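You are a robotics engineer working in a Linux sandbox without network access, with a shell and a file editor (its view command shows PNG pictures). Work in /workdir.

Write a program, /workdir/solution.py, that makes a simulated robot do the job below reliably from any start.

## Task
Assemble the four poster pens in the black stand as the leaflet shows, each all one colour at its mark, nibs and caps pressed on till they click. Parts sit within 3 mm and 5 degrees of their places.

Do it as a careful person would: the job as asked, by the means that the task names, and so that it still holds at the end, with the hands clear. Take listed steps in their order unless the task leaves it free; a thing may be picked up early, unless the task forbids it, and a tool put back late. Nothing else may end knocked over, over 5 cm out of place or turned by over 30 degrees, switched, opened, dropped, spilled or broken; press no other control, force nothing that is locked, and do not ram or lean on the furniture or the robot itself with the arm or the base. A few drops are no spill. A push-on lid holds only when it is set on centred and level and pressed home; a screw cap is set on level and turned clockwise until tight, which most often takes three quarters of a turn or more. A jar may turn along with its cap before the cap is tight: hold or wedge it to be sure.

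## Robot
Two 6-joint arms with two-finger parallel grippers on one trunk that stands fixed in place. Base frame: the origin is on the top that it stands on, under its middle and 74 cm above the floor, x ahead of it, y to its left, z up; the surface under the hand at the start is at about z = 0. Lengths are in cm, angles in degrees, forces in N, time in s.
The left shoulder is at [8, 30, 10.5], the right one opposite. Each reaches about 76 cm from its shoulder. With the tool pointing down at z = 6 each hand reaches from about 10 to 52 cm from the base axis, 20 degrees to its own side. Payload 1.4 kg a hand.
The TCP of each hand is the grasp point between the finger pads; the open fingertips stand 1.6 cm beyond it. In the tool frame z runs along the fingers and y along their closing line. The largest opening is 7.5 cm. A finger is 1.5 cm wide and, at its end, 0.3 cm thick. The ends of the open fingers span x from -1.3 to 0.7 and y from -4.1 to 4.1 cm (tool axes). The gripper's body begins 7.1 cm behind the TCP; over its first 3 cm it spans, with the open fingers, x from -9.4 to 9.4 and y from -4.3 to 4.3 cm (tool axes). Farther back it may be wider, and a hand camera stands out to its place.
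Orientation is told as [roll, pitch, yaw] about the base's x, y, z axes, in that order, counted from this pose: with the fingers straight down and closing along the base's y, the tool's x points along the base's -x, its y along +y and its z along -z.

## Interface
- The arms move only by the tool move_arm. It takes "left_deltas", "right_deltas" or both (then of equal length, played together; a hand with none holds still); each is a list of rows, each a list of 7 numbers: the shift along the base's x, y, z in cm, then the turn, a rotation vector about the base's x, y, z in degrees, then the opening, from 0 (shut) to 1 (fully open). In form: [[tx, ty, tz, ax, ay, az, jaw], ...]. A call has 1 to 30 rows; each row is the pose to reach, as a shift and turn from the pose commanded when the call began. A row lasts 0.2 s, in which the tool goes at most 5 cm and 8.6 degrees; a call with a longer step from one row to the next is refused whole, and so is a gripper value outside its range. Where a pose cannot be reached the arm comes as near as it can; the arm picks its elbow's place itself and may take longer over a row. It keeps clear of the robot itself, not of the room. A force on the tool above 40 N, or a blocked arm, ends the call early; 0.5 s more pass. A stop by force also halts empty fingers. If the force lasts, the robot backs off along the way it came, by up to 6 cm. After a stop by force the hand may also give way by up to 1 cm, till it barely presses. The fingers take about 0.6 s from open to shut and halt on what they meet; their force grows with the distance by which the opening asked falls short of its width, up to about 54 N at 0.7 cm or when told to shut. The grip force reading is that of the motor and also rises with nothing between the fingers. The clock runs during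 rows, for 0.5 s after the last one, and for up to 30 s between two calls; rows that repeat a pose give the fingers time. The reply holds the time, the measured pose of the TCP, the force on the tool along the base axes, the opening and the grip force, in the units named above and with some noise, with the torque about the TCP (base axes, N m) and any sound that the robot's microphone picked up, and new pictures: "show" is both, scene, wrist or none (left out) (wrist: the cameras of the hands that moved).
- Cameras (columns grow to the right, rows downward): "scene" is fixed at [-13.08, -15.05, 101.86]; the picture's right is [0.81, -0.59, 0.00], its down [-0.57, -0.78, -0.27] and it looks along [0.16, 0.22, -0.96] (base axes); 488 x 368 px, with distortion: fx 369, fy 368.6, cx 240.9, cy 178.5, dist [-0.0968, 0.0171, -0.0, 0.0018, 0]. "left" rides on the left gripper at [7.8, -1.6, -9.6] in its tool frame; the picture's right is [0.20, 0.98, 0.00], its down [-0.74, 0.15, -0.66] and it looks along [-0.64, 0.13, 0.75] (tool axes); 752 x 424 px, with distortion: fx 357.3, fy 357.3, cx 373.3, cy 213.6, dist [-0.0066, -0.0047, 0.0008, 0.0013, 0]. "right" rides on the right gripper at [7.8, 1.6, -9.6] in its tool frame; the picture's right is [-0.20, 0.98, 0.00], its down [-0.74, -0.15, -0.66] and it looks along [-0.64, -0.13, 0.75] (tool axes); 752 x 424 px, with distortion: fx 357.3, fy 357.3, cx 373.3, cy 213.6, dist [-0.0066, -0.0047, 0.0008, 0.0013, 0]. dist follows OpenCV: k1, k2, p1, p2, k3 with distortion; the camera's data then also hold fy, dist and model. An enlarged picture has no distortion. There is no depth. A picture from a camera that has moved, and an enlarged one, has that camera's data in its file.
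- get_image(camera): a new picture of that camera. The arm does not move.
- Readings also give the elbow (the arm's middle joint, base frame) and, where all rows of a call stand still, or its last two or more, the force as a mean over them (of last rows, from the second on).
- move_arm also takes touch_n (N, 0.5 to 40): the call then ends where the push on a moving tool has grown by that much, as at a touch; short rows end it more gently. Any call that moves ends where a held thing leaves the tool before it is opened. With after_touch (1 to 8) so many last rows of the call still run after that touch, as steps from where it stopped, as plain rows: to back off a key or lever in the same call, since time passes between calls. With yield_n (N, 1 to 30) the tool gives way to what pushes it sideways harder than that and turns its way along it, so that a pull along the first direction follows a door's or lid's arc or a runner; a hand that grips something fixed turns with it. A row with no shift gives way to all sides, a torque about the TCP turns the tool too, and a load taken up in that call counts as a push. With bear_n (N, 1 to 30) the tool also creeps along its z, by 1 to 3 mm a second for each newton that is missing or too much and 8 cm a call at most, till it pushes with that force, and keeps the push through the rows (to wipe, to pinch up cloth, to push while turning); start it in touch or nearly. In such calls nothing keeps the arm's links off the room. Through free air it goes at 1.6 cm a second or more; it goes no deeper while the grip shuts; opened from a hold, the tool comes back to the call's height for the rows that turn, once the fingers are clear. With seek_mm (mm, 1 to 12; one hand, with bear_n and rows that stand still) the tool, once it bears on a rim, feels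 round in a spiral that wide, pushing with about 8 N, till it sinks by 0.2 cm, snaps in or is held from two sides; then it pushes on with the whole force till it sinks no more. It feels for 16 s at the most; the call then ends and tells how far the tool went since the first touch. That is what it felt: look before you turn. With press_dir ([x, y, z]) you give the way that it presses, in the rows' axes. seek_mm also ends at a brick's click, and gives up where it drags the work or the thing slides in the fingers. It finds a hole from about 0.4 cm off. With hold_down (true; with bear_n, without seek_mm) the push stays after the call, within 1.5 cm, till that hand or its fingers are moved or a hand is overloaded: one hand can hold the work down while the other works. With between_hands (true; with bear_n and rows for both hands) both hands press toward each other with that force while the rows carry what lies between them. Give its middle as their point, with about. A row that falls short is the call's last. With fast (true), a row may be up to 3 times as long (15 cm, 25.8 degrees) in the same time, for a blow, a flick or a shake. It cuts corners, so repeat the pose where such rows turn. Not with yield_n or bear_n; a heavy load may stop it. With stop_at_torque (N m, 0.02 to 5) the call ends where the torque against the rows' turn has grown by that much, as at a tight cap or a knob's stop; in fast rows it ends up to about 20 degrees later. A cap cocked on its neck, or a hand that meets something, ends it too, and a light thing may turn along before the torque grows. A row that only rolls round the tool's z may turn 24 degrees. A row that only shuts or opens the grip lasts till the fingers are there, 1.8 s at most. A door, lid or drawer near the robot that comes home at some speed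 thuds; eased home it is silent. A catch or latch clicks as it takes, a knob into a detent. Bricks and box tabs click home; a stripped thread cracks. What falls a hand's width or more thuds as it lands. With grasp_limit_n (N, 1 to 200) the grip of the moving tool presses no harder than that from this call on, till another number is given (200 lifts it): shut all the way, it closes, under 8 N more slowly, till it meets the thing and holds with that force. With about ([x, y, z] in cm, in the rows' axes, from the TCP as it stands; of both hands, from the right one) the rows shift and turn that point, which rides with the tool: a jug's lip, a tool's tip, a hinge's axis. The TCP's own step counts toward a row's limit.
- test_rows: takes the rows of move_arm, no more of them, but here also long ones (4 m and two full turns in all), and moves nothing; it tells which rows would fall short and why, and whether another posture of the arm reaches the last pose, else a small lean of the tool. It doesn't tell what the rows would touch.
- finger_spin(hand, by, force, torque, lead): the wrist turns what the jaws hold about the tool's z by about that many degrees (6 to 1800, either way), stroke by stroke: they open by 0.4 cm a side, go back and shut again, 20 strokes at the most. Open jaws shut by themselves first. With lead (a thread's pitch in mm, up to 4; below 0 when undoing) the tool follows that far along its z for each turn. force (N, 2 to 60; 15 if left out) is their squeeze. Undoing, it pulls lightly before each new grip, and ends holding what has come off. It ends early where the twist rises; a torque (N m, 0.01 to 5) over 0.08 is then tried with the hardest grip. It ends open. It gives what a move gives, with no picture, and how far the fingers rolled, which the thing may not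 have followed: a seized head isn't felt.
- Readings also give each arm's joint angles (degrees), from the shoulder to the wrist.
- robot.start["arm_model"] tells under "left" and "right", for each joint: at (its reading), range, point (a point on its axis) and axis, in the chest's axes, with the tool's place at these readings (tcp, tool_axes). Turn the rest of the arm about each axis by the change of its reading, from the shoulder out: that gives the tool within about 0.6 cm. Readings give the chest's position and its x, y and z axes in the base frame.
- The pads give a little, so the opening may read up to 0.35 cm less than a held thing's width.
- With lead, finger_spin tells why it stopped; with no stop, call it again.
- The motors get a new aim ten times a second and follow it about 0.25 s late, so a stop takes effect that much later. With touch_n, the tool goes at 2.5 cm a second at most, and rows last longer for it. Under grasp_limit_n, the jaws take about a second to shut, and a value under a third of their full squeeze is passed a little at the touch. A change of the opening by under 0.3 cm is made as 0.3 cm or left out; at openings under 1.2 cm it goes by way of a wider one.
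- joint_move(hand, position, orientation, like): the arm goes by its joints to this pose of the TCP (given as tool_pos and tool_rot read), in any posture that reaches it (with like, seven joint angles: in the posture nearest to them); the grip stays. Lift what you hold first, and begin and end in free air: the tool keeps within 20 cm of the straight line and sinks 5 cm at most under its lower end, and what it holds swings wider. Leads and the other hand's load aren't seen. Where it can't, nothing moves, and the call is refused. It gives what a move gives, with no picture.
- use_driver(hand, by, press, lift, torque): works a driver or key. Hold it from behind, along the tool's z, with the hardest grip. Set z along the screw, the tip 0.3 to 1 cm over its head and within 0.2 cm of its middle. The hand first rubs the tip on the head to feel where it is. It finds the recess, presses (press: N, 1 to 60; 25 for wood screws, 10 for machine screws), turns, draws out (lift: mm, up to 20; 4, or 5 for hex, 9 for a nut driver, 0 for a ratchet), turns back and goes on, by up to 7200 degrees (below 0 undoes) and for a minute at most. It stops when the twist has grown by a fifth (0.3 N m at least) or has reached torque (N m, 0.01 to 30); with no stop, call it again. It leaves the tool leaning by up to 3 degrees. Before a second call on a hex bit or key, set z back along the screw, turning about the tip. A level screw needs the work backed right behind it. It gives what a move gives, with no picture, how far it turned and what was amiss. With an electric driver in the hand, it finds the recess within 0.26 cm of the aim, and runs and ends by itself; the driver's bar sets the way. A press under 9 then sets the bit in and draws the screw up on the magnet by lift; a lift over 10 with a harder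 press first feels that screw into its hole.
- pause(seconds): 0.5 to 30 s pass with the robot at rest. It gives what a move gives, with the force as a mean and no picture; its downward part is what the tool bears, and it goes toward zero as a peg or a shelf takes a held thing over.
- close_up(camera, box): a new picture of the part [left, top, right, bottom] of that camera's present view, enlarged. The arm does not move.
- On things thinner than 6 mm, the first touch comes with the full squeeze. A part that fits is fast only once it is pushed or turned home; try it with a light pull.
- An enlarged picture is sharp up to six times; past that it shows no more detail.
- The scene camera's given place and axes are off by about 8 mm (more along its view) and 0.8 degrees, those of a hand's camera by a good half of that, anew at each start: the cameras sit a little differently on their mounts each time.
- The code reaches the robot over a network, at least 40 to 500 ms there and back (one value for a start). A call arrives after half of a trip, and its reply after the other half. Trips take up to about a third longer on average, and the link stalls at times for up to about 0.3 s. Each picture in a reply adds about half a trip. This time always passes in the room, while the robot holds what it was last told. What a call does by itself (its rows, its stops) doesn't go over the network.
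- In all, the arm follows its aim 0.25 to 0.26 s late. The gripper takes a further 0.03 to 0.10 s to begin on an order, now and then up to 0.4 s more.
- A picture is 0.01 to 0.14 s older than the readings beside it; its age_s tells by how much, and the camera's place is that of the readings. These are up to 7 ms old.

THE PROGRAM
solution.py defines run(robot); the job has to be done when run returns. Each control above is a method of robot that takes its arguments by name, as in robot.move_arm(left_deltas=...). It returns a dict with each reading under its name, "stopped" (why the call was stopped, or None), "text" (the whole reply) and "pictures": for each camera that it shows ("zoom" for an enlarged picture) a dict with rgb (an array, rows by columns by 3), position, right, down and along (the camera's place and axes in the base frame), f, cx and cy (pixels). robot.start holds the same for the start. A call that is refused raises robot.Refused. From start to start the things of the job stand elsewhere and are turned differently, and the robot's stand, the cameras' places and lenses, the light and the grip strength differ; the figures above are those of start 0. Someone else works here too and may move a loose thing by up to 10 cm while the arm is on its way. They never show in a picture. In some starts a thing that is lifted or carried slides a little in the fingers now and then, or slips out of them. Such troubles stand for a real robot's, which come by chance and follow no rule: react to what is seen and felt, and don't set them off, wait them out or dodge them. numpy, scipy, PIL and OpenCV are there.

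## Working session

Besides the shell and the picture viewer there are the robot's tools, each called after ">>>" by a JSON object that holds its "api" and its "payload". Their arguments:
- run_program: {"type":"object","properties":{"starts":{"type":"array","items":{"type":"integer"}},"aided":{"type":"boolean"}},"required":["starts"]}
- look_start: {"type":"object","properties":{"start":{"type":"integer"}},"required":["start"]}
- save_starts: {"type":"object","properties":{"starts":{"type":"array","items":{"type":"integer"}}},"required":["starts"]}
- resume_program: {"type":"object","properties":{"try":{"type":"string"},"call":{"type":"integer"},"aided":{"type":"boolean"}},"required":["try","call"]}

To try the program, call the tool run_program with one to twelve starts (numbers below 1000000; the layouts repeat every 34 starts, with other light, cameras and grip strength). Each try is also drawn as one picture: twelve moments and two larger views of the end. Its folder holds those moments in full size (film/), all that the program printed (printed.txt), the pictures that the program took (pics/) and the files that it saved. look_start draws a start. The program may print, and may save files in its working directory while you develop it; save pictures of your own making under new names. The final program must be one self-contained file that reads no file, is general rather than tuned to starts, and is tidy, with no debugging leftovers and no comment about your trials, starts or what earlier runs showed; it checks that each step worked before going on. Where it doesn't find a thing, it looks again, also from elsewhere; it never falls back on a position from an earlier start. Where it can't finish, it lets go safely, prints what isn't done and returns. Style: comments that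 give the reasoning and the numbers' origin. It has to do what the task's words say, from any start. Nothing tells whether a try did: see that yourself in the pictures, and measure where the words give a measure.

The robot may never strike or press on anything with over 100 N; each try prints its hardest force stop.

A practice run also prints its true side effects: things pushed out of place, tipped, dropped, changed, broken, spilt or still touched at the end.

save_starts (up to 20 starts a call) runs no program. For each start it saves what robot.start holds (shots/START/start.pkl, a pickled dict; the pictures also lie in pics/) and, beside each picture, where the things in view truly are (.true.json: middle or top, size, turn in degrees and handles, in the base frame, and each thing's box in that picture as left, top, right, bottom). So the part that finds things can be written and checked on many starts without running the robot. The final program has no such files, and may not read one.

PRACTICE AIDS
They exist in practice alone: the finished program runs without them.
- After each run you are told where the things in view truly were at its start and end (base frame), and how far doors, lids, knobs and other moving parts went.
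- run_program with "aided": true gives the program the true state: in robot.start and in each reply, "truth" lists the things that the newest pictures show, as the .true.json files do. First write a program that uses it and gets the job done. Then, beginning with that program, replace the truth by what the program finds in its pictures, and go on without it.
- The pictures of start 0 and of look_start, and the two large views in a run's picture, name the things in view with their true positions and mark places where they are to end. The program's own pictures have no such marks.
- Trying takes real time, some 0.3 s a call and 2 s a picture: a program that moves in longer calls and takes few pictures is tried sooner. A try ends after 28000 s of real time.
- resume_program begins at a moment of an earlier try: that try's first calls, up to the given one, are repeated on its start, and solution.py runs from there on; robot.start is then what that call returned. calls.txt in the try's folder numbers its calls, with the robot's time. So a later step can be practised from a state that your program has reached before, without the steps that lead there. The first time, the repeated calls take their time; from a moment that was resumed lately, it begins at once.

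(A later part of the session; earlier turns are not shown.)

View /workdir/runs/039_start212/film.png

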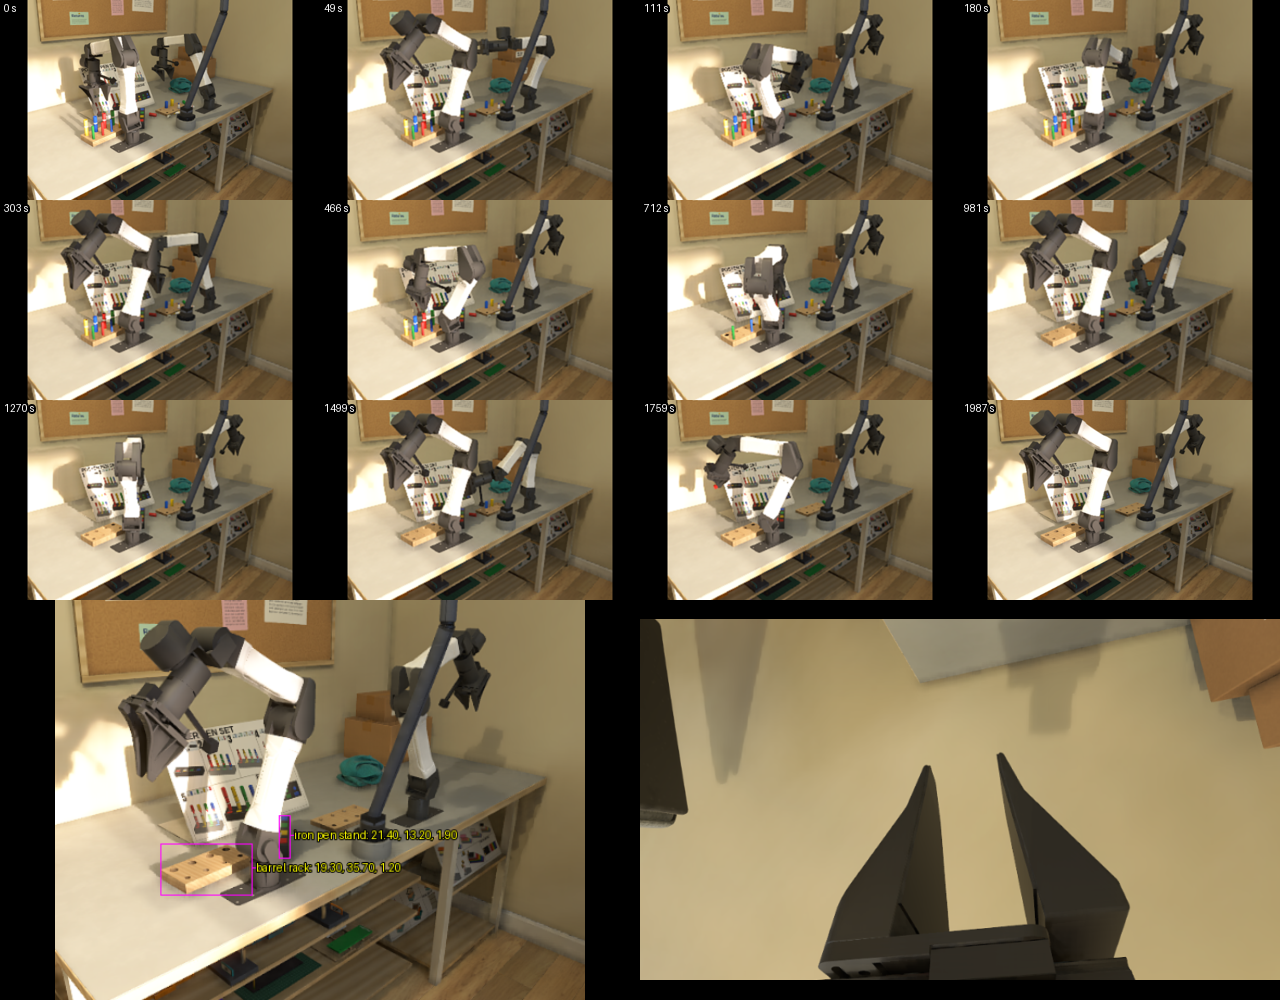

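View /workdir/runs/039_start244/film.png

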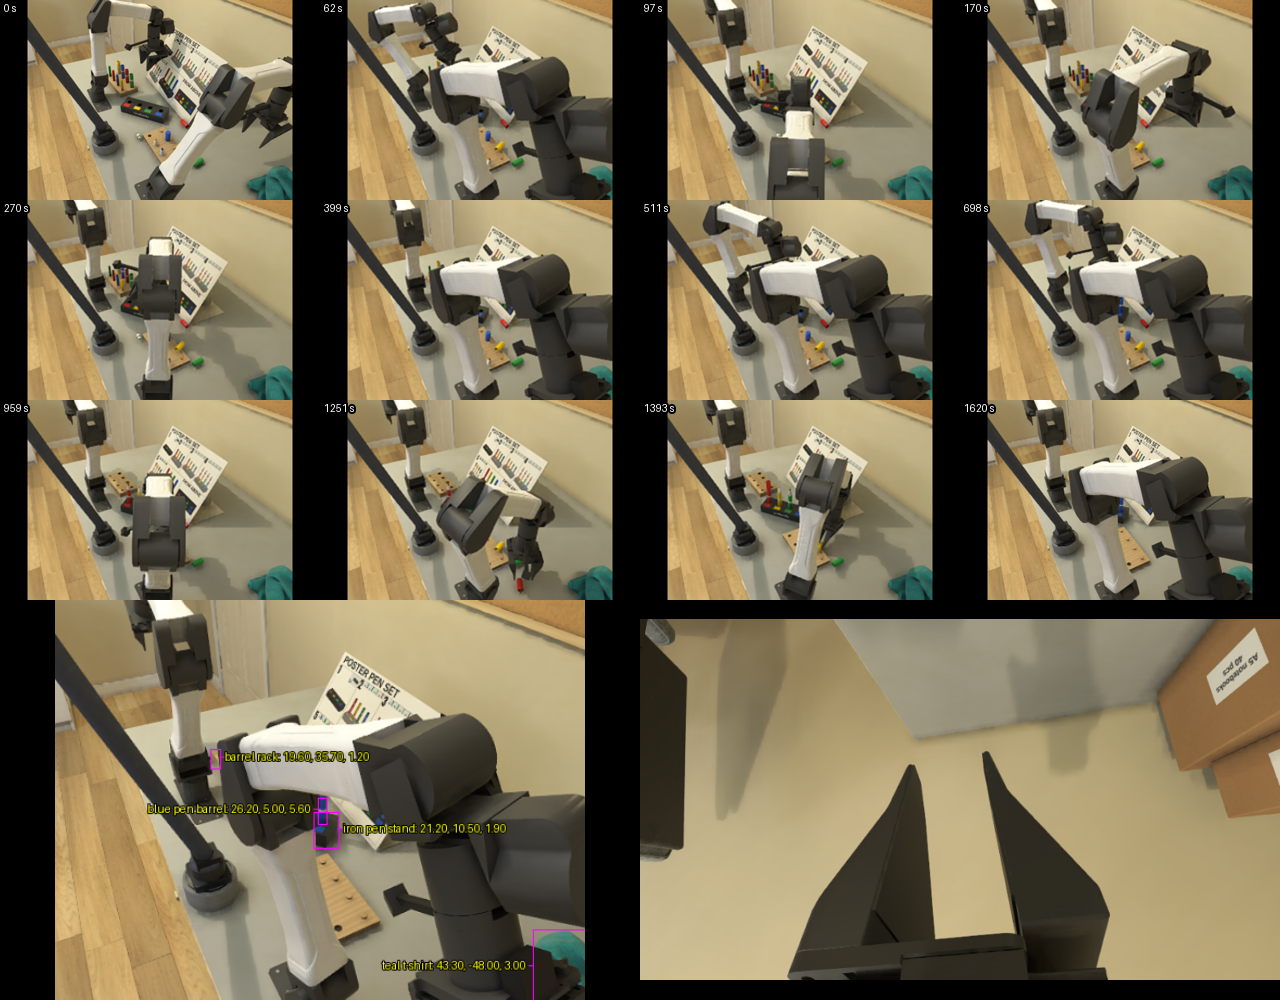

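```bash
cd /workdir && sed -n 690,800p runs/039_start213/log.txt | cut -c1-260
```

```text
   rested [ 0.17  0.01 -0.09]
   contrast 0.01
   flip green cap -1 0.68 0.97 0.67 0.96 -1.85
plan green cap  left lean -47 open 3.25 cost 3.21 4.18 [-1.74 -0.    2.64]
pick lean -47 open 3.25 cost 3.21
   miss (8 5 16) (1 4 -4) (-10 -2 -12) (-5 7 3)
grip 1.82 31.6 [-0.04  0.01  0.15]
   miss (18 -16 37) (2 14 -5) (4 -12 7)
anchor stand f0.85 n121 [-0.01  0.06  0.04  0.13 -0.15  0.32]
target #86 green nib m0.00 f1.00 n12 [20.13 47.71  9.52] tilt 0.5
   moved [-0.01 -0.01 -0.    0.01 -0.01 -0.  ]
doubt #86 green cap m0.18 f0.19 n78 [20.35 48.25 14.81] tilt 7.4
held #86 green cap m0.74 f0.77 n114 [20.55 48.48 15.62] tilt 16.8
   moved in hand [-0.97  0.13  0.28  2.96 17.21 -0.54] off [0.38 0.78 5.02]
   miss (30 -15 3) (13 3 1) (-15 3 -15) (-1 7 2)
doubt #87 green nib m0.00 f0.00 n0 [20.14 47.72  9.52] tilt 0.5
target #87 green nib m0.00 f0.60 n10 [20.5  47.84  9.12] tilt 0.5
   moved [ 0.36  0.12 -0.4   0.02 -0.   -0.  ]
doubt #87 green cap m0.77 f0.79 n48 [20.21 47.65 13.83] tilt 0.6
held #87 green cap m0.77 f0.79 n48 [20.21 47.65 13.83] tilt 0.6
   moved in hand [-0.01  0.03 -0.11  0.04 -0.23 -0.  ] off [ 0.04 -0.05  3.23]
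   miss (0 7 14) (5 1 -2) (-6 -5 -9) (7 5 4) (4 9 -6) (8 -8 -13) (16 3 4)
in [ 0.  0. -0.] [-0.34 -0.09  0.21] 1.5 ahead -0.11
press 6 [-0.42 -0.45 -0.28] [-0.7, -1.0, 4.2]
press 9 [-0.36 -0.44 -0.35] [0.6, -2.6, 8.7]
press 12 [-0.36 -0.55 -0.55] [0.2, -0.6, 10.6]
press 15 [-0.46 -0.63 -0.65] [0.1, -1.0, 12.9]
press 18 [-2.25 -4.52 -4.89] [-1.1, -1.5, -1.4]
press 21 [-2.2  -5.29 -5.46] [-0.2, -1.1, -0.6]
press 24 [-2.45 -6.05 -5.95] [0.6, 0.0, -0.2]
press 27 [-2.73 -6.92 -6.57] [1.0, -0.4, 0.0]
press 30 [-3.08 -7.74 -7.12] [0.0, -0.6, -0.1]
press 33 [-3.6  -8.61 -7.73] [0.8, -0.5, 0.3]
press 36 [-3.84 -9.39 -8.04] [-0.1, -0.7, -0.1]
press 39 [ -4.   -10.25  -8.44] [-0.7, -0.5, 1.0]
press 42 [ -4.27 -11.24  -8.84] [0.4, 0.7, 0.1]
  TEXT left hand out of reach, approached as far as the arm can: row 2 (row 2: joint 6 at its end (1 is at the shoulder); short by 0.3 cm and 2.0 degrees)
STOP ['left hand out of reach, approached as far as the arm can: row 2 (row 2: joint 6 at its end (1 is at the shoulder); short by 0.3 cm and 2.0 degrees)'] None [  18.53  -25.6   142.86   75.21   -1.02 -119.4 ]
TROUBLE the left arm refused a move: row 1 steps farther than a row can; nothing moved 
   miss (-7 -4 7)
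  TEXT left hand out of reach, approached as far as the arm can: row 1 (row 1: the arm would meet the robot's body; short by 0.4 cm and 0.0 degrees)
STOP ["left hand out of reach, approached as far as the arm can: row 1 (row 1: the arm would meet the robot's body; short by 0.4 cm and 0.0 degrees)"] None [   4.63  -28.82  143.34   76.85   -2.67 -104.84]
plan blue cap  left lean 67 open 3.25 cost 2.57 3.72 [ 2.05 -0.    2.02]
resync [ 0.15 -0.36  0.35 -0.18  0.16  0.13]
anchor rack f1.00 n51 [-0.   -0.01  0.08 -0.1  -0.03 -0.04]
inspect #88 blue cap m0.86 f0.88 n119 [18.83 21.49  2.5 ] tilt 88.3
   rested [ 0.01  0.02 -0.13]
   flip blue cap 1 0.88 0.68 0.86 0.66 0
plan blue cap  left lean 67 open 3.25 cost 2.81 3.93 [ 2.05 -0.    2.02]
pick lean 67 open 3.25 cost 2.81
   miss (-10 7 -24) (11 7 12) (1 3 -8) (-7 -11 -3)
grip 1.86 26.0 [-0.08 -0.09  0.07]
   miss (20 -2 27) (1 0 -5) (5 -3 -1)
anchor stand f0.00 n0 [-0.  0.  0.  0.  0.  0.]
target #89 blue nib m0.32 f0.95 n111 [24.97 48.1   9.54] tilt 0.3
   moved [-0.05  0.13 -0.02 -0.06  0.21  0.  ]
held #89 blue cap m0.86 f0.88 n75 [25.17 48.02 15.61] tilt 1.5
   moved in hand [ 0.13  0.    0.03  0.63 -1.73  0.  ] off [ 0.19 -0.1   4.99]
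   miss (19 -12 -7) (-5 -2 -3) (7 7 3)
target #90 blue nib m0.89 f0.92 n96 [25.03 48.03  9.52] tilt 0.4
   moved [ 0.06 -0.08 -0.02  0.07  0.11  0.  ]
held #90 blue cap m0.90 f0.92 n72 [24.9  47.91 13.96] tilt 0.9
   moved in hand [ 0.06  0.01  0.01  0.17 -0.99  0.  ] off [-0.16 -0.12  3.36]
   miss (-5 -1 16) (-3 -2 -14) (3 8 -9) (1 9 10) (-45 -31 -68) (3 -28 -64) (25 29 78) (-3 -6 -19)
in [-0.01 -0.2   0.  ] [0.17 0.07 0.44] 2.0 ahead 0.08
   miss (5 5 27) (-5 -1 -2)
anchor stand f0.00 n0 [-0.  0.  0.  0.  0.  0.]
check #91 blue cap m0.91 f0.91 n159 [25.01 48.03 10.79] tilt 0.4
   off [-0.05  0.    0.19]
plan blue cap  left lean 19 open 3.25 cost 0.34 0.34 [0.84 0.   3.11]
anchor stand f1.00 n16 [-0.02  0.09  0.03 -0.01 -0.02  0.07]
inspect #92 blue cap m0.95 f0.95 n119 [25.05 47.99 10.75] tilt 0.5
   rested [0. 0. 0.]
plan blue cap  left lean 19 open 3.25 cost 1.05 1.05 [ 0.84 -0.    3.11]
pick lean 19 open 3.25 cost 1.05
   miss (3 1 -12) (8 4 16) (-4 2 -22) (-5 -1 19) (2 -3 -1)
grip 1.86 54.0 [ 0.05 -0.05  0.  ]
press 6 [-0.08 -0.14  0.05] [-0.4, 0.8, 5.6]
press 9 [-0.15 -0.08  0.03] [0.6, -0.2, 8.7]
press 12 [-0.2  -0.1  -0.01] [0.3, -0.3, 10.7]
press 15 [-0.23 -0.13 -0.08] [-1.6, 0.0, 12.8]
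press 18 [-0.23 -0.2  -0.09] [0.8, 0.0, 15.9]
  TEXT heard: snap
press 21 [-0.27 -0.22 -0.21] [-0.6, 0.6, 17.4]
   miss (1 -6 6) (6 1 -4)
anchor stand f1.00 n11 [-0.02 -0.04 -0.02  0.   -0.   -0.01]
check #93 blue cap m0.86 f0.86 n238 [25.07 48.01 10.58] tilt 0.3
   off [ 0.01 -0.02 -0.02]
plan green cap  left lean 55 open 3.25 cost 2.19 2.19 [ 1.87 -0.    2.4 ]
anchor stand f0.88 n212 [ 0.04  0.03  0.02 -0.12  0.02 -0.11]
inspect #94 green cap m0.46 f0.48 n118 [15.93 36.3  -0.36] tilt 44.6
plan green cap  left lean 55 open 3.25 cost 2.19 2.19 [ 1.87 -0.    2.4 ]
pick lean 55 open 3.25 cost 2.19
   miss (18 7 -4) (1 4 1) (-6 -4 0) (-2 -7 -3) (3 9 -2)
grip 0.0 41.4 [-0.02  0.07 -0.03]
   miss (5 3 31) (2 3 -2)
TROUBLE the fingers missed the green cap 
seen #95 green cap m0.96 f0.97 n118 [12.52 31.02  1.16] tilt 88.6
   score 1.31
seen #95 green cap m0.95 f0.97 n118 [12.52 31.01  1.2 ] tilt 90.3
   score 1.3
seen #95 green cap m0.68 f0.69 n145 [14.6  34.32  1.15] tilt 89.7
   score 1.03
   contrast 0.05
   flip green cap -1 0.69 0.97 0.67 0.96 -0.93
seen #96 green cap m0.94 f0.97 n118 [12.4  31.04  1.05] tilt 88.9
   score 1.9
seen #96 green cap m0.81 f0.84 n118 [14.54 34.39  1.17] tilt 92.0
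   score 1.59
seen #96 green cap m0.69 f0.71 n116 [14.72 34.33  1.82] tilt 104.1
   score 1.32
```

```bash
cd /workdir && cat src/80_job.py
```

```text
# ------------------------------------------------------------------------------------------------
# The assembly
# ------------------------------------------------------------------------------------------------

# For each shape: what it goes into or onto, the height of its foot over that one's foot when it is
# home, and how far above that the two first meet. The barrel's height counts from the table.
SEATS = {BARREL: (None, HOLE_FLOOR, STAND_SIZE[2] - HOLE_FLOOR), CORE: (BARREL, 0.35, 8.85),
         NIB: (BARREL, 8.4, 0.8), CAP: (NIB, 1.08, 3.0)}
HOVER = 1.8  # above the meeting place: more than the arm sags, plus the calibration's error
CORE_DEPTH = 5.0  # the fingers cannot follow the core into the barrel; from there it slides home
# A firm grip keeps a part from sliding at a rim; a gentle one does not squeeze a slanted part out.
CARRY_FORCE, ROUGH_FORCE = 30, 12
AWKWARD = 8  # the cost of a plan for a nib that lies in the open is about 7
RISKY = 5.5  # the cost of a rough grip with a finger that has a millimetre to spare
PATIENCE = 10  # tries for each part


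def between_pads(held):
    """The nearest pose (tool frame) that flat pads allow: the axis in their middle plane."""
    return shift(held[:3, 3] * [1, 0, 1]) @ turn(1, np.degrees(np.arctan2(held[0, 2], held[2, 2])))


def upright_at(tool, held, place):
    """The tool pose nearest to this one in which the held part stands upright at place."""
    now = tool @ held
    axis = np.cross(now[:3, 2], Z)
    straight = twist(np.r_[0, 0, 0, unit(axis) * angle_between(now[:3, 2], Z)]) @ now
    return pose(straight[:3, :3], place) @ inverse(held)


def steady_fit(views, part, start, prior, solids, spread, others):
    """The part's fit; if much of its outline is missing there, the best one from the other starts.

    A shaded side can make a part look thin, so that its sides suit a wrong distance; but its ends do not."""
    fit = fit_part(views, part, start, solids, spread, 0.5, prior)
    if fit.found < 0.8:
        note_fit("doubt", views[-1], part, fit)
        fits = [fit_part(views, part, other, solids, spread, 0.4) for other in others]
        better = [new for new in fits if new.found > fit.found + 0.1 and new.ends > fit.ends
                  and new.found * new.count > fit.found * fit.count]
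        fit = max(better, key=lambda new: new.found**2 * new.count, default=fit)
    return fit


class Insertion:
    """Puts the held part into or onto its place, guided by the hand's camera."""

    def __init__(self, job, arm):
        self.job, self.arm, self.part, self.base = job, arm, arm.part, job.base_of(arm.part)
        self.entry, self.gripped = SEATS[self.part.shape][2], arm.held
        self.planned = self.sighted = None  # the tool's pose with the part at its goal; the base as first seen

    def over_seat(self, height):
        """The tool's pose in which the held part is this high above where it first meets its place."""
        return upright_at(self.planned, self.arm.held, self.job.seat(self.part) + (self.entry + height) * Z)

    def aim(self, first):
        """Measures the held part and its place in one picture, so that the arm's errors cancel."""
        job, arm, part = self.job, self.arm, self.part
        mouth, hiding = job.seat(part) + self.entry * Z, part.solids(arm.tool @ arm.held)
        views = [arm.look()] if first else []
        anchored = first and job.anchor(views, STAND, hiding)
        shown = [part.shape.hull(arm.tool @ arm.held), circle(mouth, 1, 8)[0]] + [mouth - 3.5 * Z] * bool(self.base)
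        views.append(arm.frame(np.vstack(shown), 0.9))
        seen = self.sight_base(views, hiding, anchored) if self.base else job.anchor(views, STAND, hiding, 0.3)
        if first and not seen:
            job.stand_in_doubt = True
            raise Trouble("the place for the %s is not where it was" % part.name)
        # The part may have slid or swung between the pads.
        view, grip = views[-1], shift(carry(inverse(arm.held), [FINGERTIP / 2])[0] * Z)
        last = view.tool @ arm.held
        others = [last @ grip @ shift(slid * Z) @ turn(1, swing) @ inverse(grip)
                  for slid, swing in grid([-1.4, -0.7, 0, 0.7], [-20, -12, -5, 0, 5, 12, 20])]
        fit = steady_fit([view], part, last, view.tool @ self.gripped, job.solids(), [0.3, 0.2, 0.3, 2, 3], others)
        note_fit("held", view, part, fit)
        note("   moved in hand", untwist(inverse(last) @ fit.pose), "off", fit.pose[:3, 3] - job.seat(part))
        if fit.found > 0.5:
            arm.held = inverse(view.tool) @ fit.pose
            if first or length(fit.pose[:3, 3] - last[:3, 3]) > 0.25:
                self.gripped = arm.held

    def sight_base(self, views, hiding, anchored):
        """Measures the part that is to take the held one. Against the leaflet's pens a fit may go astray."""
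        base, first = self.base, self.sighted is None
        spread = [0.1, 0.1, 0.03, 0.3, 0.3]  # as the hand has hardly moved since the last picture
        if first:
            spread = [0.15, 0.15, 0.05, 1, 1] if anchored else [0.4, 0.4, 0.15, 1, 1]
        across = unit(np.cross(base.pose[:3, 3] - views[-1].camera[:3, 3], Z))
        others = [shift(aside * across + up * Z) @ base.pose
                  for aside, up in grid([-0.9, -0.45, 0, 0.45, 0.9], [-0.4, 0, 0.4])]
        fit = steady_fit(views, base, base.pose, self.sighted, self.job.solids([base]) + hiding, spread, others)
        note_fit("target", views[-1], base, fit)
        note("   moved", untwist(inverse(base.pose) @ fit.pose))
        seen = fit.found > 0.55 and fit.count > 20
        base.pose = fit.pose if seen else base.pose
        if first or length(base.pose[:3, 3] - self.sighted[:3, 3]) > 0.25:
            self.sighted = base.pose
        return seen or anchored  # if it is hard to make out, the stand tells where it is

    def enter(self, depth, aside):
        """Lowers the held part by up to 0.8 cm past the rim of its place; False if that is in its way.

        The sooner a rim is felt, the less it shifts the part; but a cap's wide mouth finds its way."""
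        slack = 0.6 if self.part.shape is CAP else 0.24
        for height in np.linspace(0.1, -min(depth, 0.8), 4):
            goal = shift(aside) @ self.over_seat(height)
            if self.arm.slide(goal)[2] < -slack and (self.arm.bearing or self.arm.slide(goal)[2] < -slack):
                return False
        return True

    def sink(self, depth):
        """Lowers the held part on to this depth, and lets its place guide it; False if it sticks."""
        arm = self.arm
        for _ in range(12):
            left = -arm.miss(self.over_seat(-depth))[2]
            if left < 0.24 or arm.bearing:
                break
            arm.slide(upright_at(arm.tool, arm.held, (arm.tool @ arm.held)[:3, 3] - min(left, 0.7) * Z))
        return left < 0.7

    def search_pattern(self):
        """Offsets to try in turn, in a widening spiral.

        Seen from the side, a part's distance is known from its size alone: to about 0.2 cm, with a bias
        of as much that takes it too far. So then the spiral is drawn out along the line of sight."""
        sight = (self.arm.tool @ self.arm.held)[:3, 3] - (self.arm.tool @ self.arm.mount)[:3, 3]
        side_on, ahead = ramp(angle_between(sight, -Z), 50, 70), unit(sight * [1, 1, 0])
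        step = self.job.random.choice([-137, 137])  # the golden angle spreads the tries evenly
        for attempt, further in enumerate([-0.2, -0.45, 0.05, -0.7, 0.3, -0.3, -0.05, -0.55, 0.2, -0.2, -0.8, 0.45]):
            a, b, _ = carry(turn(2, step * (attempt - 2)), [0.09 * np.sqrt(max(attempt - 1, 0)) * X])[0]
            yield (a + side_on * (further - a)) * ahead + b * (1 - 0.6 * side_on) * np.cross(Z, ahead)

    def make(self):
        """Carries the part over its place and lowers it in; a nib or a cap is not pressed yet."""
        job, arm, part = self.job, self.arm, self.part
        goal, rise = job.way_in(part)
        self.planned, cost = placings(job, arm, part, arm.held, arm.opening, goal, rise)
        if cost == np.inf:
            raise Trouble("the hand has no room to put the %s in" % part.name)
        job.go(arm, arm.joints_for(raised(self.planned, rise)))
        self.aim(True)
        arm.snapped = False
        arm.settle(self.over_seat(0.9), (0.3, 0.3), 3)
        # The wrist is too soft to slide a part that has caught on the rim, so it lifts off and tries anew.
        # Going steadily down keeps the joints' friction on one side, and the errors small.
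        deepest = 0
        for attempt, aside in enumerate(self.search_pattern()):
            above = arm.command
            for height in (0.6, 0.35):
                arm.slide(shift(aside) @ self.over_seat(height))
            self.aim(False)
            depth = self.entry - (0.1 if part.shape is BARREL else 0.25)
            if part.shape is CORE:
                depth = min(CORE_DEPTH, carry(inverse(arm.held), PAD_POINTS)[:, 2].min() - 0.4)
            if self.enter(depth, aside) and self.sink(depth):
                part.fitted = True
                note("in", aside, (arm.tool @ arm.held)[:3, 3] - job.seat(part), arm.force, "ahead", ((arm.tool @ arm.held)[:3, 3] - job.seat(part)) @ unit(((arm.tool @ arm.held)[:3, 3] - (arm.tool @ arm.mount)[:3, 3]) * [1, 1, 0]))
                return
            note("blocked")
            deepest = max(deepest, arm.miss(self.over_seat(0))[2])
            arm.play(np.linspace(arm.command, above, 4)[1:])
            arm.slide(self.over_seat(1.0))
            if part.shape is CAP and attempt == 4 and deepest < 0.7:  # its mouth could not miss the nib's tip so often
                arm.held, arm.interim, part.certainty = CAP.end_for_end(arm.held), True, 0.5
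                raise Trouble("the %s is upside down" % part.name)
        part.certainty = 0
        raise Trouble("the %s does not go in" % part.name)


class Job(Cell):
    """The steps of the assembly, and what to do when one fails."""

    stand_in_doubt, last_trouble = False, None

    def base_of(self, part):
        return self.parts.get((SEATS[part.shape][0], part.colour))

    def seat(self, part):
        """Where the part's foot is to end. A pen may lean a little, so its top is what counts."""
        _, height, entry = SEATS[part.shape]
        if part.shape is BARREL:
            return carry(self.stand, [[SLOT_X[part.colour], HOLE_Y, height]])[0]
        return carry(self.base_of(part).pose, [(height + entry) * Z])[0] - entry * Z

    def way_in(self, part):
        """The part's pose where the fingers let go, and how far above that it hovers."""
        entry = SEATS[part.shape][2]
        depth = 2.5 if part.shape is CORE else entry
        return shift(self.seat(part) + (entry - depth) * Z), depth + HOVER

    def seats(self, part):
        """A part that got lost may have come to rest in its own place."""
        base = self.base_of(part)
        own = [shift(self.seat(part))] if base and base.fitted and part.shape is not CORE else []
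        return super().seats(part) + own

    def inspect(self, arm, part):
        """Measures a resting part, and its near neighbours, from the waiting hand."""
        marks = sorted([STAND] + self.racks,
                       key=lambda mark: length((self.stand if mark is STAND else mark.top)[:2, 3] - part.pose[:2, 3]))
        wide = arm.look()
        anchored = any(self.anchor([wide], mark) for mark in marks[:2])
        hull = part.shape.hull(part.pose)
        near = [other for other in self.parts.values() if other is not part and not other.fitted
                and any(solid.distance(hull).min() < 2 for solid in other.solids())]
        view = arm.frame(np.vstack([other.shape.hull(other.pose) for other in [part] + near]), 1.0)
        solids = self.solids([part])
        fit = fit_part([view], part, part.pose, solids, reach=0.6)
        if fit.merit < SURE[part.shape] and not part.fitted:
            note_fit("doubt", view, part, fit)
            unknown = unexplained(view, self.screens(), [other for other in self.parts.values() if other is not part])
            fits = [fit] + [found for found, _ in self.finds(view, part, unknown, solids)]
            fit = max(fits, key=lambda fit: fit.merit)
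        note_fit("inspect", view, part, fit)
        at = fit.pose if part.fitted else self.rested(view, part, fit.pose)
        if fit.merit < SURE[part.shape] - 0.15 or at is None:
            if part.fitted:  # the stand tells where it should be, and the fingers will tell if it is
                return
            part.lose(part.pose)
            raise Trouble("the %s is not where it was" % part.name)
        # So near, the part's size tells its distance as well as an anchor does, and better than the calibration.
        correct([view], shift((0.5 if anchored else 1) * (at - fit.pose)[:3, 3]))
        note("   rested", (at - fit.pose)[:3, 3])
        part.move_to(at)
        if abs(at[2, 2]) < 0.9 or part.certainty < 1:
            part.pose = part.weigh(part.pose, way_round(view, part, part.pose, solids))
        for other in near:
            fit = fit_part([view], other, other.pose, self.solids([other]), reach=0.6)
            note_fit("near", view, other, fit)
            if fit.merit > SURE[other.shape] and (at := self.rested(view, other, fit.pose)) is not None:
                other.move_to(at)

    def reach_for(self, arm, goal, off):
        """Takes the waiting fingers to the part; if one lands on something, they try again a little aside."""
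        for aside in (0, 0.15, -0.15, 0.3, -0.3):
            tool, waiting = goal @ shift(aside * Y), arm.command
            for share in np.linspace(1, 0, int(length(off)) + 2)[1:]:
                arm.settle(shift(share * off) @ tool, (0.25, 0.4) if share else (0.18, 0.12), 4)
                if arm.bearing:
                    break
            if arm.miss(tool)[2] > -0.35:
                return
            note("landed", arm.miss(tool), arm.force)
            arm.play(np.linspace(arm.command, waiting, 5)[1:])
            arm.settle(shift(off) @ tool, (0.4, 0.5), 2)
        raise Trouble("the fingers do not get down")

    def grasp(self, part, pick, force):
        """Shuts the fingers on a part; gives the pick as it was finally made."""
        arm = pick.arm
        part.tried.append(pick.tool)
        self.go(arm, arm.joints_for(shift(pick.off) @ pick.tool))
        arm.set_jaw(pick.opening)
        self.inspect(arm, part)
        arm.interim = pick.interim
        pick = plan(self, part, pick.onward, pick.rough, pick)[0]
        if pick is None:
            raise Trouble("the %s needs another grip" % part.name)
        note("pick lean %d open %.2f cost %.2f" % (pick.lean, pick.opening, pick.cost))
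        arm.set_jaw(pick.opening)
        self.reach_for(arm, pick.tool, pick.off)
        arm.set_jaw(0, grasp_limit_n=force)
        note("grip", arm.opening, arm.reply[arm.side + "_gripper_force"], arm.miss(pick.tool))
        # The pads give by up to 0.35 cm; in a rough grip the part may settle in any way.
< truncated lines 266-276 >
...urn pick

    def shove(self, part):
        """Pushes a lying part into the open, if there is a way; in any case it has to be found anew."""
        shove = plan_shove(self, part) if part.pose[2, 2] < 0.9 else None
        if shove:
            arm = shove[0]
            self.make_way(arm)
            arm.set_jaw(0)
            self.travel(arm, arm.joints_for(raised(shove[1], SHOVE_HOVER)))
            self.inspect(arm, part)
            shove = plan_shove(self, part, shove)
        part.lose(part.pose)
        if shove:
            arm, tool, way = shove
            self.reach_for(arm, tool, SHOVE_HOVER * Z)
            for share in np.linspace(0, 1, 7)[1:]:
                if length(arm.slide(shift(share * way) @ tool)) > 0.9:  # something is in the way
                    break
            arm.slide(raised(arm.tool, SHOVE_HOVER))

    def choose(self, part):
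        """A pick for putting the part in or, if all of those are awkward, for laying it down elsewhere."""
        if part.pose[0, 3] > NEAR_EDGE - 7:  # it has rolled far, and the hand needs room round it
            self.edge = max(self.edge, part.pose[0, 3] + 10)
        pick, cost = plan(self, part, self.way_in(part))
        if cost > AWKWARD and part.moves < PATIENCE:
            rough, rough_cost = plan(self, part, rough=True)
            options = [(rough, AWKWARD + 0.7 * rough_cost + 2 * part.moves)]
            if part.shape is CAP and part.pose[2, 2] < 0.9:  # stood up, it can be taken from above
                options += [plan(self, part, (shift(top + 0.6 * Z), 2.4)) for top in self.pedestals(part)]
            interim, interim_cost = min(options, key=lambda option: option[1])
            pick = dataclasses.replace(interim, interim=True) if interim_cost < cost else pick
        # A part that lies tight waits till its neighbours are gone; then shoves and risky grips take turns.
        if pick is None or pick.rough and pick.cost > RISKY and part.failures % 3 < 2:
            if part.failures:
                self.shove(part)
            raise Trouble("there is no grip for the %s" % part.name)
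        return pick

    def fetch(self, part):
        """Gives the arm that holds the part, fit to be put in."""
        while not (arm := self.holder(part)) or arm.interim:
            if arm:
                self.put_down(arm)
                continue
            pick = self.choose(part)
            pick = self.grasp(part, pick, ROUGH_FORCE if pick.rough else CARRY_FORCE)
            part.pose, start = None, pick.arm.tool
            for share in (1 / 3, 2 / 3, 1):
                pick.arm.slide(shift(share * pick.off) @ start)
        return arm

    def pedestals(self, part):
        """The top of the tall rack, once that is empty: up there the hand can lean 12 degrees more."""
        others = [other.shape.hull(other.pose) for other in self.parts.values()
                  if other.pose is not None and other is not part]
        return [rack.top[:3, 3] for rack in self.racks
                if rack.height == RACK_HEIGHTS[1] and not any(rack.under(hull).any() for hull in others)]

    def free_spots(self, arm, part):
        """Open patches of the table round the racks, near to the arm but not too near to the robot."""
        row = [self.stand[1, 3]] + [rack.top[1, 3] for rack in self.racks]
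        spots = grid(np.arange(14, 30, 1.5), np.arange(min(row) - 19, max(row) + 19, 1.5), [1])
        room = np.min([solid.distance(spots) for solid in self.solids()], 0)
        worth = (np.minimum(room, part.shape.length / 2 + 5) - abs(spots[:, 0] - 22) / 6
                 - [stretch(arm, shift(spot)) for spot in spots])
        for _ in range(4):
            yield spots[worth.argmax()] - Z
            worth[length(spots - spots[worth.argmax()]) < 9] = -99

    def ways_down(self, arm):
        """Yields poses of the held part on free spots, each with the tool's pose and a cost; easy ones first.

        The last 0.6 cm are gone by feel; from an awkward grip the part has to fall a little."""
        part, shape = arm.part, arm.part.shape
        spots = [*self.pedestals(part), *self.free_spots(arm, part)]
        for lift in (0.6, 1.1, 1.7, 2.5, 3.5):
            stances = [(0, 0)] * (lift < 1) + [(shape.lying[0], heading) for heading in range(0, 360, 30)]
            options = []
            for spot, (tilt, heading) in itertools.product(spots, stances):
                goal = shift(spot) @ turn(2, heading) @ turn(1, tilt) @ shift(-Z * shape.length / 2)
                goal = raised(goal, spot[2] - shape.hull(goal)[:, 2].min())
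                tool, cost = placings(self, arm, part, arm.held, arm.opening, raised(goal, lift), 2.4)
                topples = shape is CORE and tilt == 0
                cost = cost / 3 + lift + length(spot - arm.tool[:3, 3]) / 60 + 5 * topples
                rank = cost + self.random.uniform(0, 1.5) * (tilt > 0) - spot[2] / 4
                if cost < np.inf:
                    options.append((rank, goal, tool, cost))
            yield from [option[1:] for option in sorted(options, key=lambda option: option[0])[:30]]

    def put_down(self, arm):
        """Sets the held part down on the table, where it is easy to take again."""
        part, best = arm.part, (np.inf, None, None)
        for count, (goal, tool, cost) in enumerate(self.ways_down(arm)):
            # Each way is judged by the best grip that the part would offer from there.
            part.pose, part.tried, arm.part = goal, [], None
            onward = min(plan(self, part, self.way_in(part))[1], 25)
            best = min(best, (cost + onward, goal, tool), key=lambda option: option[0])
            part.pose, arm.part = None, part
            if best[0] < AWKWARD - 2 + count / 3:
                break
        _, goal, tool = best
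        if tool is None:
            raise Trouble("there is no room to put the %s down" % part.name)
        note("put down", part.name, goal[:3, 3], goal[:3, 2], best[0], (tool @ arm.held)[2, 3] - goal[2, 3])
        self.go(arm, arm.joints_for(raised(tool, 2.4)))
        for height in (1.5, 0.7, 0.1, -0.3, -0.6, -0.8):
            if not arm.bearing:
                arm.slide(raised(tool, height))
        self.release(arm)
        part.pose, part.moves, part.mover = goal, part.moves + 1, arm

    def press(self, arm):
        """Pushes straight down on the held part, harder step by step, till it snaps."""
        part = arm.part
        arm.set_jaw(0, grasp_limit_n=200)
        rest = arm.command
        for force in range(6, 50, 3):
            if arm.snapped or arm.force > 35:  # the robot stops at 40 N
                break
            lead = pressing(arm, arm.q, self.seat(part), force) - arm.q
            if not arm.play(np.linspace(arm.command, rest + lead, 3)[1:]):
                break
            note("press", force, (arm.tool @ arm.held)[:3, 3] - self.seat(part), arm.reply[arm.side + "_ft_force"])
        arm.play(np.linspace(arm.command, rest, 5)[1:])
        part.clicked = arm.snapped

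    def back_off(self, arm, part):
        """Takes the open fingers clear of the part, as far as the arm can."""
        start, off = arm.tool, way_off(arm, part, arm.tool)
        for share in (1 / 3, 1, 1):
            goal = shift(share * off) @ start
            if arm.room(arm.joints_for(goal)) < 0 or length(arm.slide(goal)) < 0.6 and share == 1:
                break

    def release(self, arm):
        """Opens the fingers, with most of the command's lead taken back so that the hand does not jump."""
        part, arm.part = arm.part, None
        part.pose = arm.tool @ arm.held
        arm.play([arm.q + 0.3 * (arm.command - arm.q)], jaw=arm.opening + 1.2)
        self.back_off(arm, part)

    def check(self, arm, part):
        """Looks whether the part is in its place; if the hand's view does not show it, from other sides."""
        shown = self.base_of(part) if part.shape is CORE else part
        part.pose, wides = shift(self.seat(part)), []
        hull = np.vstack([shown.shape.hull(shown.pose), part.pose[:3, 3] - Z])
        for _ in range(3):
            wides.append(self.look_over(hull[::7], wides, (16, 26)) if wides else arm.look())
            self.anchor(wides[-1:], STAND)
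            views = [wides[-1], wides[-1].arm.frame(hull, 1.0)]
            fit = fit_part(views, shown, shown.pose, self.solids([shown]), [0.2, 0.2, 0.5, 2, 2])
            note_fit("check", views[-1], shown, fit)
            note("   off", fit.pose[:3, 3] - self.seat(shown))
            if fit.found > 0.55 and fit.count > 20 and length(fit.pose[:3, 3] - self.seat(shown)) < 0.8:
                shown.pose = fit.pose
                return
            if part.shape in (NIB, CAP):  # it has snapped, or else the fingers will feel for it
                return
        part.lose(part.pose)
        self.stand_in_doubt = True
        raise Trouble("the %s is not in its place" % part.name)

    def holder(self, part):
        return next((arm for arm in self.arms if arm.part is part), None)

    def advance(self, part):
        """Takes a part from wherever it is to its place, and presses it home if it is one that snaps."""
        if self.stand_in_doubt:
            self.find_stand_again()
            self.stand_in_doubt = False
        if part.sought:
            self.search(part)
            part.fitted = length(part.pose[:3, 3] - self.seat(part)) < 0.8 and part.pose[2, 2] > 0.99
        if not part.fitted:
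            arm = self.fetch(part)
            Insertion(self, arm).make()
            if part.shape in (NIB, CAP) and (arm.snapped or can_press(arm.tool)):
                self.press(arm)
            self.release(arm)
            self.check(arm, part)
        if not self.done(part):
            pick = plan(self, part)[0]
            if pick is None:
                raise Trouble("there is no grip to press the %s with" % part.name)
            arm = pick.arm
            arm.snapped = False
            self.grasp(part, pick, 200)
            self.press(arm)
            self.release(arm)
            self.check(arm, part)
        if not self.done(part):
            raise Trouble("the %s did not snap" % part.name)

    def done(self, part):
        return part.fitted and (part.clicked or part.shape in (BARREL, CORE))

    def recover(self):
        """After a trouble: notes what has slipped out, and lifts the hands off the work."""
        for arm in self.arms:
            if arm.part:
                arm.play([arm.command] * 4)  # empty fingers have shut by then
                if arm.part.fitted:
                    self.release(arm)
                elif arm.opening < HOLDS[arm.part.shape][0]:
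                    note("lost", arm.part.name, arm.tool[:3, 3])
                    arm.part.lose(arm.tool)
                    arm.part = None
            for _ in range(4):
                up = raised(arm.tool, 1.2)
                if self.space(arm, arm.opening).clearance(arm.q)[0] > 1 or arm.room(arm.joints_for(up)) < 0:
                    break
                arm.slide(up)

    def attempt(self, step, *arguments):
        """Runs a step; after a trouble the hands are made safe, and False is given."""
        try:
            step(*arguments)
            return True
        except (Trouble, ValueError, IndexError, cv2.error) as trouble:  # the others: a picture shows too little
            note("TROUBLE", trouble, "" if isinstance(trouble, Trouble) else traceback.format_exc())
            self.last_trouble = trouble
            with contextlib.suppress(Trouble):
                self.recover()
            return False

    def stage(self, shape):
        """One step of the leaflet, for all pens that have come this far."""
        before = SHAPES[:SHAPES.index(shape)]
        parts = [self.parts[shape, colour] for colour in range(4)
                 if all(self.done(self.parts[earlier, colour]) for earlier in before)]
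        while left := [part for part in parts if not self.done(part) and part.failures < PATIENCE]:
            # A part that gave trouble comes last: its neighbours may make room.
            part = min(left, key=lambda part: (part.failures, part.pose is None or part.pose[2, 2] < 0.9))
            # While it is in the hand it gets a second chance; after that, a new grip.
            if self.attempt(self.advance, part) or self.holder(part) and self.attempt(self.advance, part):
                continue
            part.failures += 1
            part.trouble = self.last_trouble
            self.empty_hands()

    def empty_hands(self):
        """Puts down what is held; if no way to a free spot is found, then right below."""
        for arm in self.arms:
            for step in (self.put_down, self.put_down, self.put_down, self.let_go):
                if arm.part:
                    self.attempt(step, arm)

    def let_go(self, arm):
        """Lowers the held part as far as there is room, and opens the fingers there."""
        part, space = arm.part, self.space(arm, arm.opening)
        for _ in range(40):
            if arm.bearing or space.clearance(arm.joints_for(raised(arm.tool, -0.7)))[0] < 0:
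                break
            arm.slide(raised(arm.tool, -0.7))
        self.release(arm)
        part.lose(part.pose)

    def work(self):
        """Surveys the table, then takes the leaflet's four steps."""
        survey = self.measure_mounts, self.discover_stand, self.calibrate_on_stand, self.find_furniture, self.find_parts
        for step in survey:
            if not any(self.attempt(step) for _ in range(5)):
                return
        note("SURVEYED", [part.name for part in self.parts.values() if part.pose is None], dump_stage(self, "survey"))
        for shape in SHAPES:
            self.stage(shape)
            note("STAGE DONE", shape.name, dump_stage(self, shape.name))
        # What was wedged in may be free, now that the other parts are gone.
        for part in self.parts.values():
            part.failures = min(part.failures, PATIENCE - 3)
        for shape in SHAPES:
            self.stage(shape)

    def finish(self):
        """Folds the empty hands away, and tells what is not done."""
        self.empty_hands()
        for arm in sorted(self.arms, key=lambda arm: -abs(arm.q - parked(arm.side)).max()):
            any(self.attempt(self.travel, arm, parked(arm.side)) for _ in range(3))
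        undone = [part for part in self.parts.values() if not self.done(part)]
        if not self.surveyed:
            print("Nothing is assembled: %s." % self.last_trouble)
        for part in undone if self.surveyed else ():
            print("Not done: the %s (%s)." % (part.name, part.trouble or "the step before it is not done"))
        if not undone:
            print("All four pens are assembled.")


def run(robot):
    """Assembles the pens, and ends with both hands empty and folded away."""
    job = Job(robot)
    job.work()
    job.finish()
```

```bash
cd /workdir && cat src/40_arm.py
```

```text
# ------------------------------------------------------------------------------------------------
# One arm: its readings, its calibration and its moves
# ------------------------------------------------------------------------------------------------

class Trouble(Exception):
    """A step did not work out; the caller looks again and retries."""


class Arm:
    """q are the joint angles as read, command those last asked for; the true ones differ from both."""

    def __init__(self, robot, side):
        self.robot, self.side = robot, side
        self.lens = Lens(robot.start["pictures"][side])
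        self.white = np.ones(3)
        self.mount = self.finger_mount = nominal_mount(side)
        # The calibration, and a correction of it that holds where the hand is now.
        self.errors, self.base, self.local = np.zeros(6), np.eye(4), np.eye(4)
        self.part, self.held = None, None  # what it holds, and that thing's pose in the tool frame
        # Whether the held part is only to be put down; a snap was heard; the robot's command is not known.
        self.interim = self.snapped = self.adrift = False
        self.refused = []  # postures at which the robot would not go on
        self.read(robot.start)
        self.home = self.command = self.origin = self.q  # origin: from where the robot counts its rows
        self.jaw, self.tare = self.opening, self.force

    def read(self, reply):
        turned = Rotation.from_euler("xyz", reply[self.side + "_tool_rot"], degrees=True).as_matrix()
        self.q = backward(self.side, pose(turned, reply[self.side + "_tool_pos"]) @ FINGERS_DOWN)
        self.opening, self.force = reply[self.side + "_gripper_width"], reply[self.side + "_ft_force"][2]
        self.reply = reply
        self.snapped |= any(line.startswith("heard") and ("snap" in line or "click" in line)
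                            for line in reply.get("text", "").splitlines())

    def true_links(self, q):
        return [self.local @ self.base @ frame for frame in links(self.side, q + self.errors + sag(q))]

    def true_tool(self, q):
        return self.local @ self.base @ forward(self.side, q + self.errors + sag(q))

    def joints_for(self, tool):
        """The readings at which the tool truly has this pose."""
        q = backward(self.side, inverse(self.local @ self.base) @ tool) - self.errors
        return q - sag(q - sag(q))

    def room(self, q):
        """Degrees left to the nearest end of a joint's range: that of the command, or the joint's true stop."""
        return np.minimum(joint_room(q), joint_room(q + self.errors))

    @property
    def tool(self):
        return self.true_tool(self.q)

    @property
    def bearing(self):
        """Whether the hand bears down on something; in free air the reading wanders by up to 4 N."""
        return self.force - self.tare > 7

    def play(self, rows, jaw=None, **options):
        """Commands these joint poses, one every 0.2 s; False if the robot cut that short."""
        self.jaw = self.jaw if jaw is None else jaw
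        for first in range(0, len(rows), 30):
            chunk = np.array(rows[first:first + 30])
            steps = step_between(forward(self.side, self.origin), forward(self.side, chunk))
            deltas = np.c_[steps, np.full(len(chunk), np.clip(self.jaw / FULL_OPENING, 0, 1))].tolist()
            try:
                reply = self.robot.move_arm(**{self.side + "_deltas": deltas}, **options)
            except self.robot.Refused as refusal:
                raise Trouble("the %s arm refused a move: %s" % (self.side, refusal)) from refusal
            self.read(reply)
            self.command = self.origin = chunk[-1]
            note_text(reply, self)
            # Where the joints' errors add up to 6 cm, the robot takes the arm for blocked although it has
            # arrived, and counts the next rows from the reading.
            if "blocked" in (reply["stopped"] or "") and length((self.q - self.command) * HAND_TRAVEL) < 3:
                self.origin = self.q
            elif reply["stopped"] or "out of reach" in reply["text"]:
                note("STOP", [l for l in reply["text"].split("\n") if "reach" in l], reply["stopped"], chunk[-1])
                self.refused += [self.q] * ("would meet" in reply["text"])
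                self.command, self.origin, self.adrift = self.q, self.q, True  # where the command stopped is not told
                return False
        return True

    def follow(self, way, speed=2.5):
        """Goes through the way points with up to 2.5 cm and 7 degrees a row (5 and 8.6 are allowed)."""
        rows = []
        for a, b in zip([self.command, *way[1:]], way[1:]):
            q = np.linspace(a, b, 20)
            steps = step_between(forward(self.side, q[:-1]), forward(self.side, q[1:]))
            count = int(19 * max(length(steps[:, :3]).max() / speed, length(steps[:, 3:]).max() / (2.8 * speed))) + 1
            rows += list(np.linspace(a, b, count + 1)[1:])
        if not self.play(rows + rows[-1:]):
            return False
        self.tare = self.force
        if self.adrift:  # only this control takes a pose rather than a step
            at = forward(self.side, self.command) @ FINGERS_DOWN
            angles = Rotation.from_matrix(at[:3, :3]).as_euler("xyz", degrees=True)
            with contextlib.suppress(self.robot.Refused):
                like = list(self.reply[self.side + "_joint angles"])
                self.read(self.robot.joint_move(hand=self.side, position=at[:3, 3].tolist(),
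                                                orientation=angles.tolist(), like=like))
                note("resync", self.q - self.command)
                self.origin, self.adrift = self.command, False
        return True

    def slide(self, goal, speed=0.8, **options):
        """Moves the tool along a straight line. The command keeps its lead over the reading, which is
        what gravity and friction take; so repeating the move makes up for what is left."""
        step = step_between(self.tool, goal)
        count = int(max(length(step[:3]), length(step[3:]) / 4) / speed) + 1
        rows = self.joints_for(stepped(self.tool, step * np.linspace(0, 1, count + 1)[1:, None]))
        if self.room(rows).min() < -1:
            raise Trouble("the %s arm cannot reach" % self.side)
        if not self.play(rows[[*range(count), -1]] + self.command - self.q, **options):
            raise Trouble("the %s arm was stopped" % self.side)
        note_miss(self.miss(goal))
        return self.miss(goal)

    def miss(self, goal):
        """How far the held part's foot, or else the fingertips, still have to go."""
        point = [self.held[:3, 3] if self.part else FINGERTIP]
        return (carry(goal, point) - carry(self.tool, point))[0]

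    def settle(self, goal, within, tries):
        """Repeats a move till it ends near enough (sideways, in height): the joints stick and slip."""
        for _ in range(tries):
            miss = self.slide(goal)
            if length(miss[:2]) < within[0] and abs(miss[2]) < within[1]:
                return True
            if self.bearing and miss[2] < 0:
                break
        return False

    def set_jaw(self, opening, **options):
        change = abs(opening - self.jaw)
        if 0.03 < change < 0.35:  # the gripper does not make small changes
            self.play([self.command], jaw=opening + 0.7)
        if change > 0.03 or options:
            self.play([self.command], jaw=opening, **options)

    def look(self):
        picture = self.robot.get_image(camera=self.side)["pictures"][self.side]
        white = white_of(picture["rgb"])
        self.white = self.white if white is None else white
        return View(picture, self)

    def zoom(self, px, times):
        """An enlarged picture round this pixel of the hand camera's present view."""
        half = self.lens.size / 2 / times
        middle = np.clip(px, half, self.lens.size - half)
        box = [int(v) for v in np.r_[middle - half, middle + half]]
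        return View(self.robot.close_up(camera=self.side, box=box)["pictures"]["zoom"], self)

    def frame(self, points, margin):
        """An enlarged picture of these points, with a margin in cm round them."""
        points = carry(inverse(self.tool @ self.mount), points)
        px, spare = self.lens.pixels(points), margin * self.lens.f / points[:, 2:]
        low, high = np.maximum((px - spare).min(0), 0), np.minimum((px + spare).max(0), self.lens.size)
        return self.zoom((low + high) / 2, np.clip((self.lens.size / np.maximum(high - low, 1)).min(), 1.2, 5))
```

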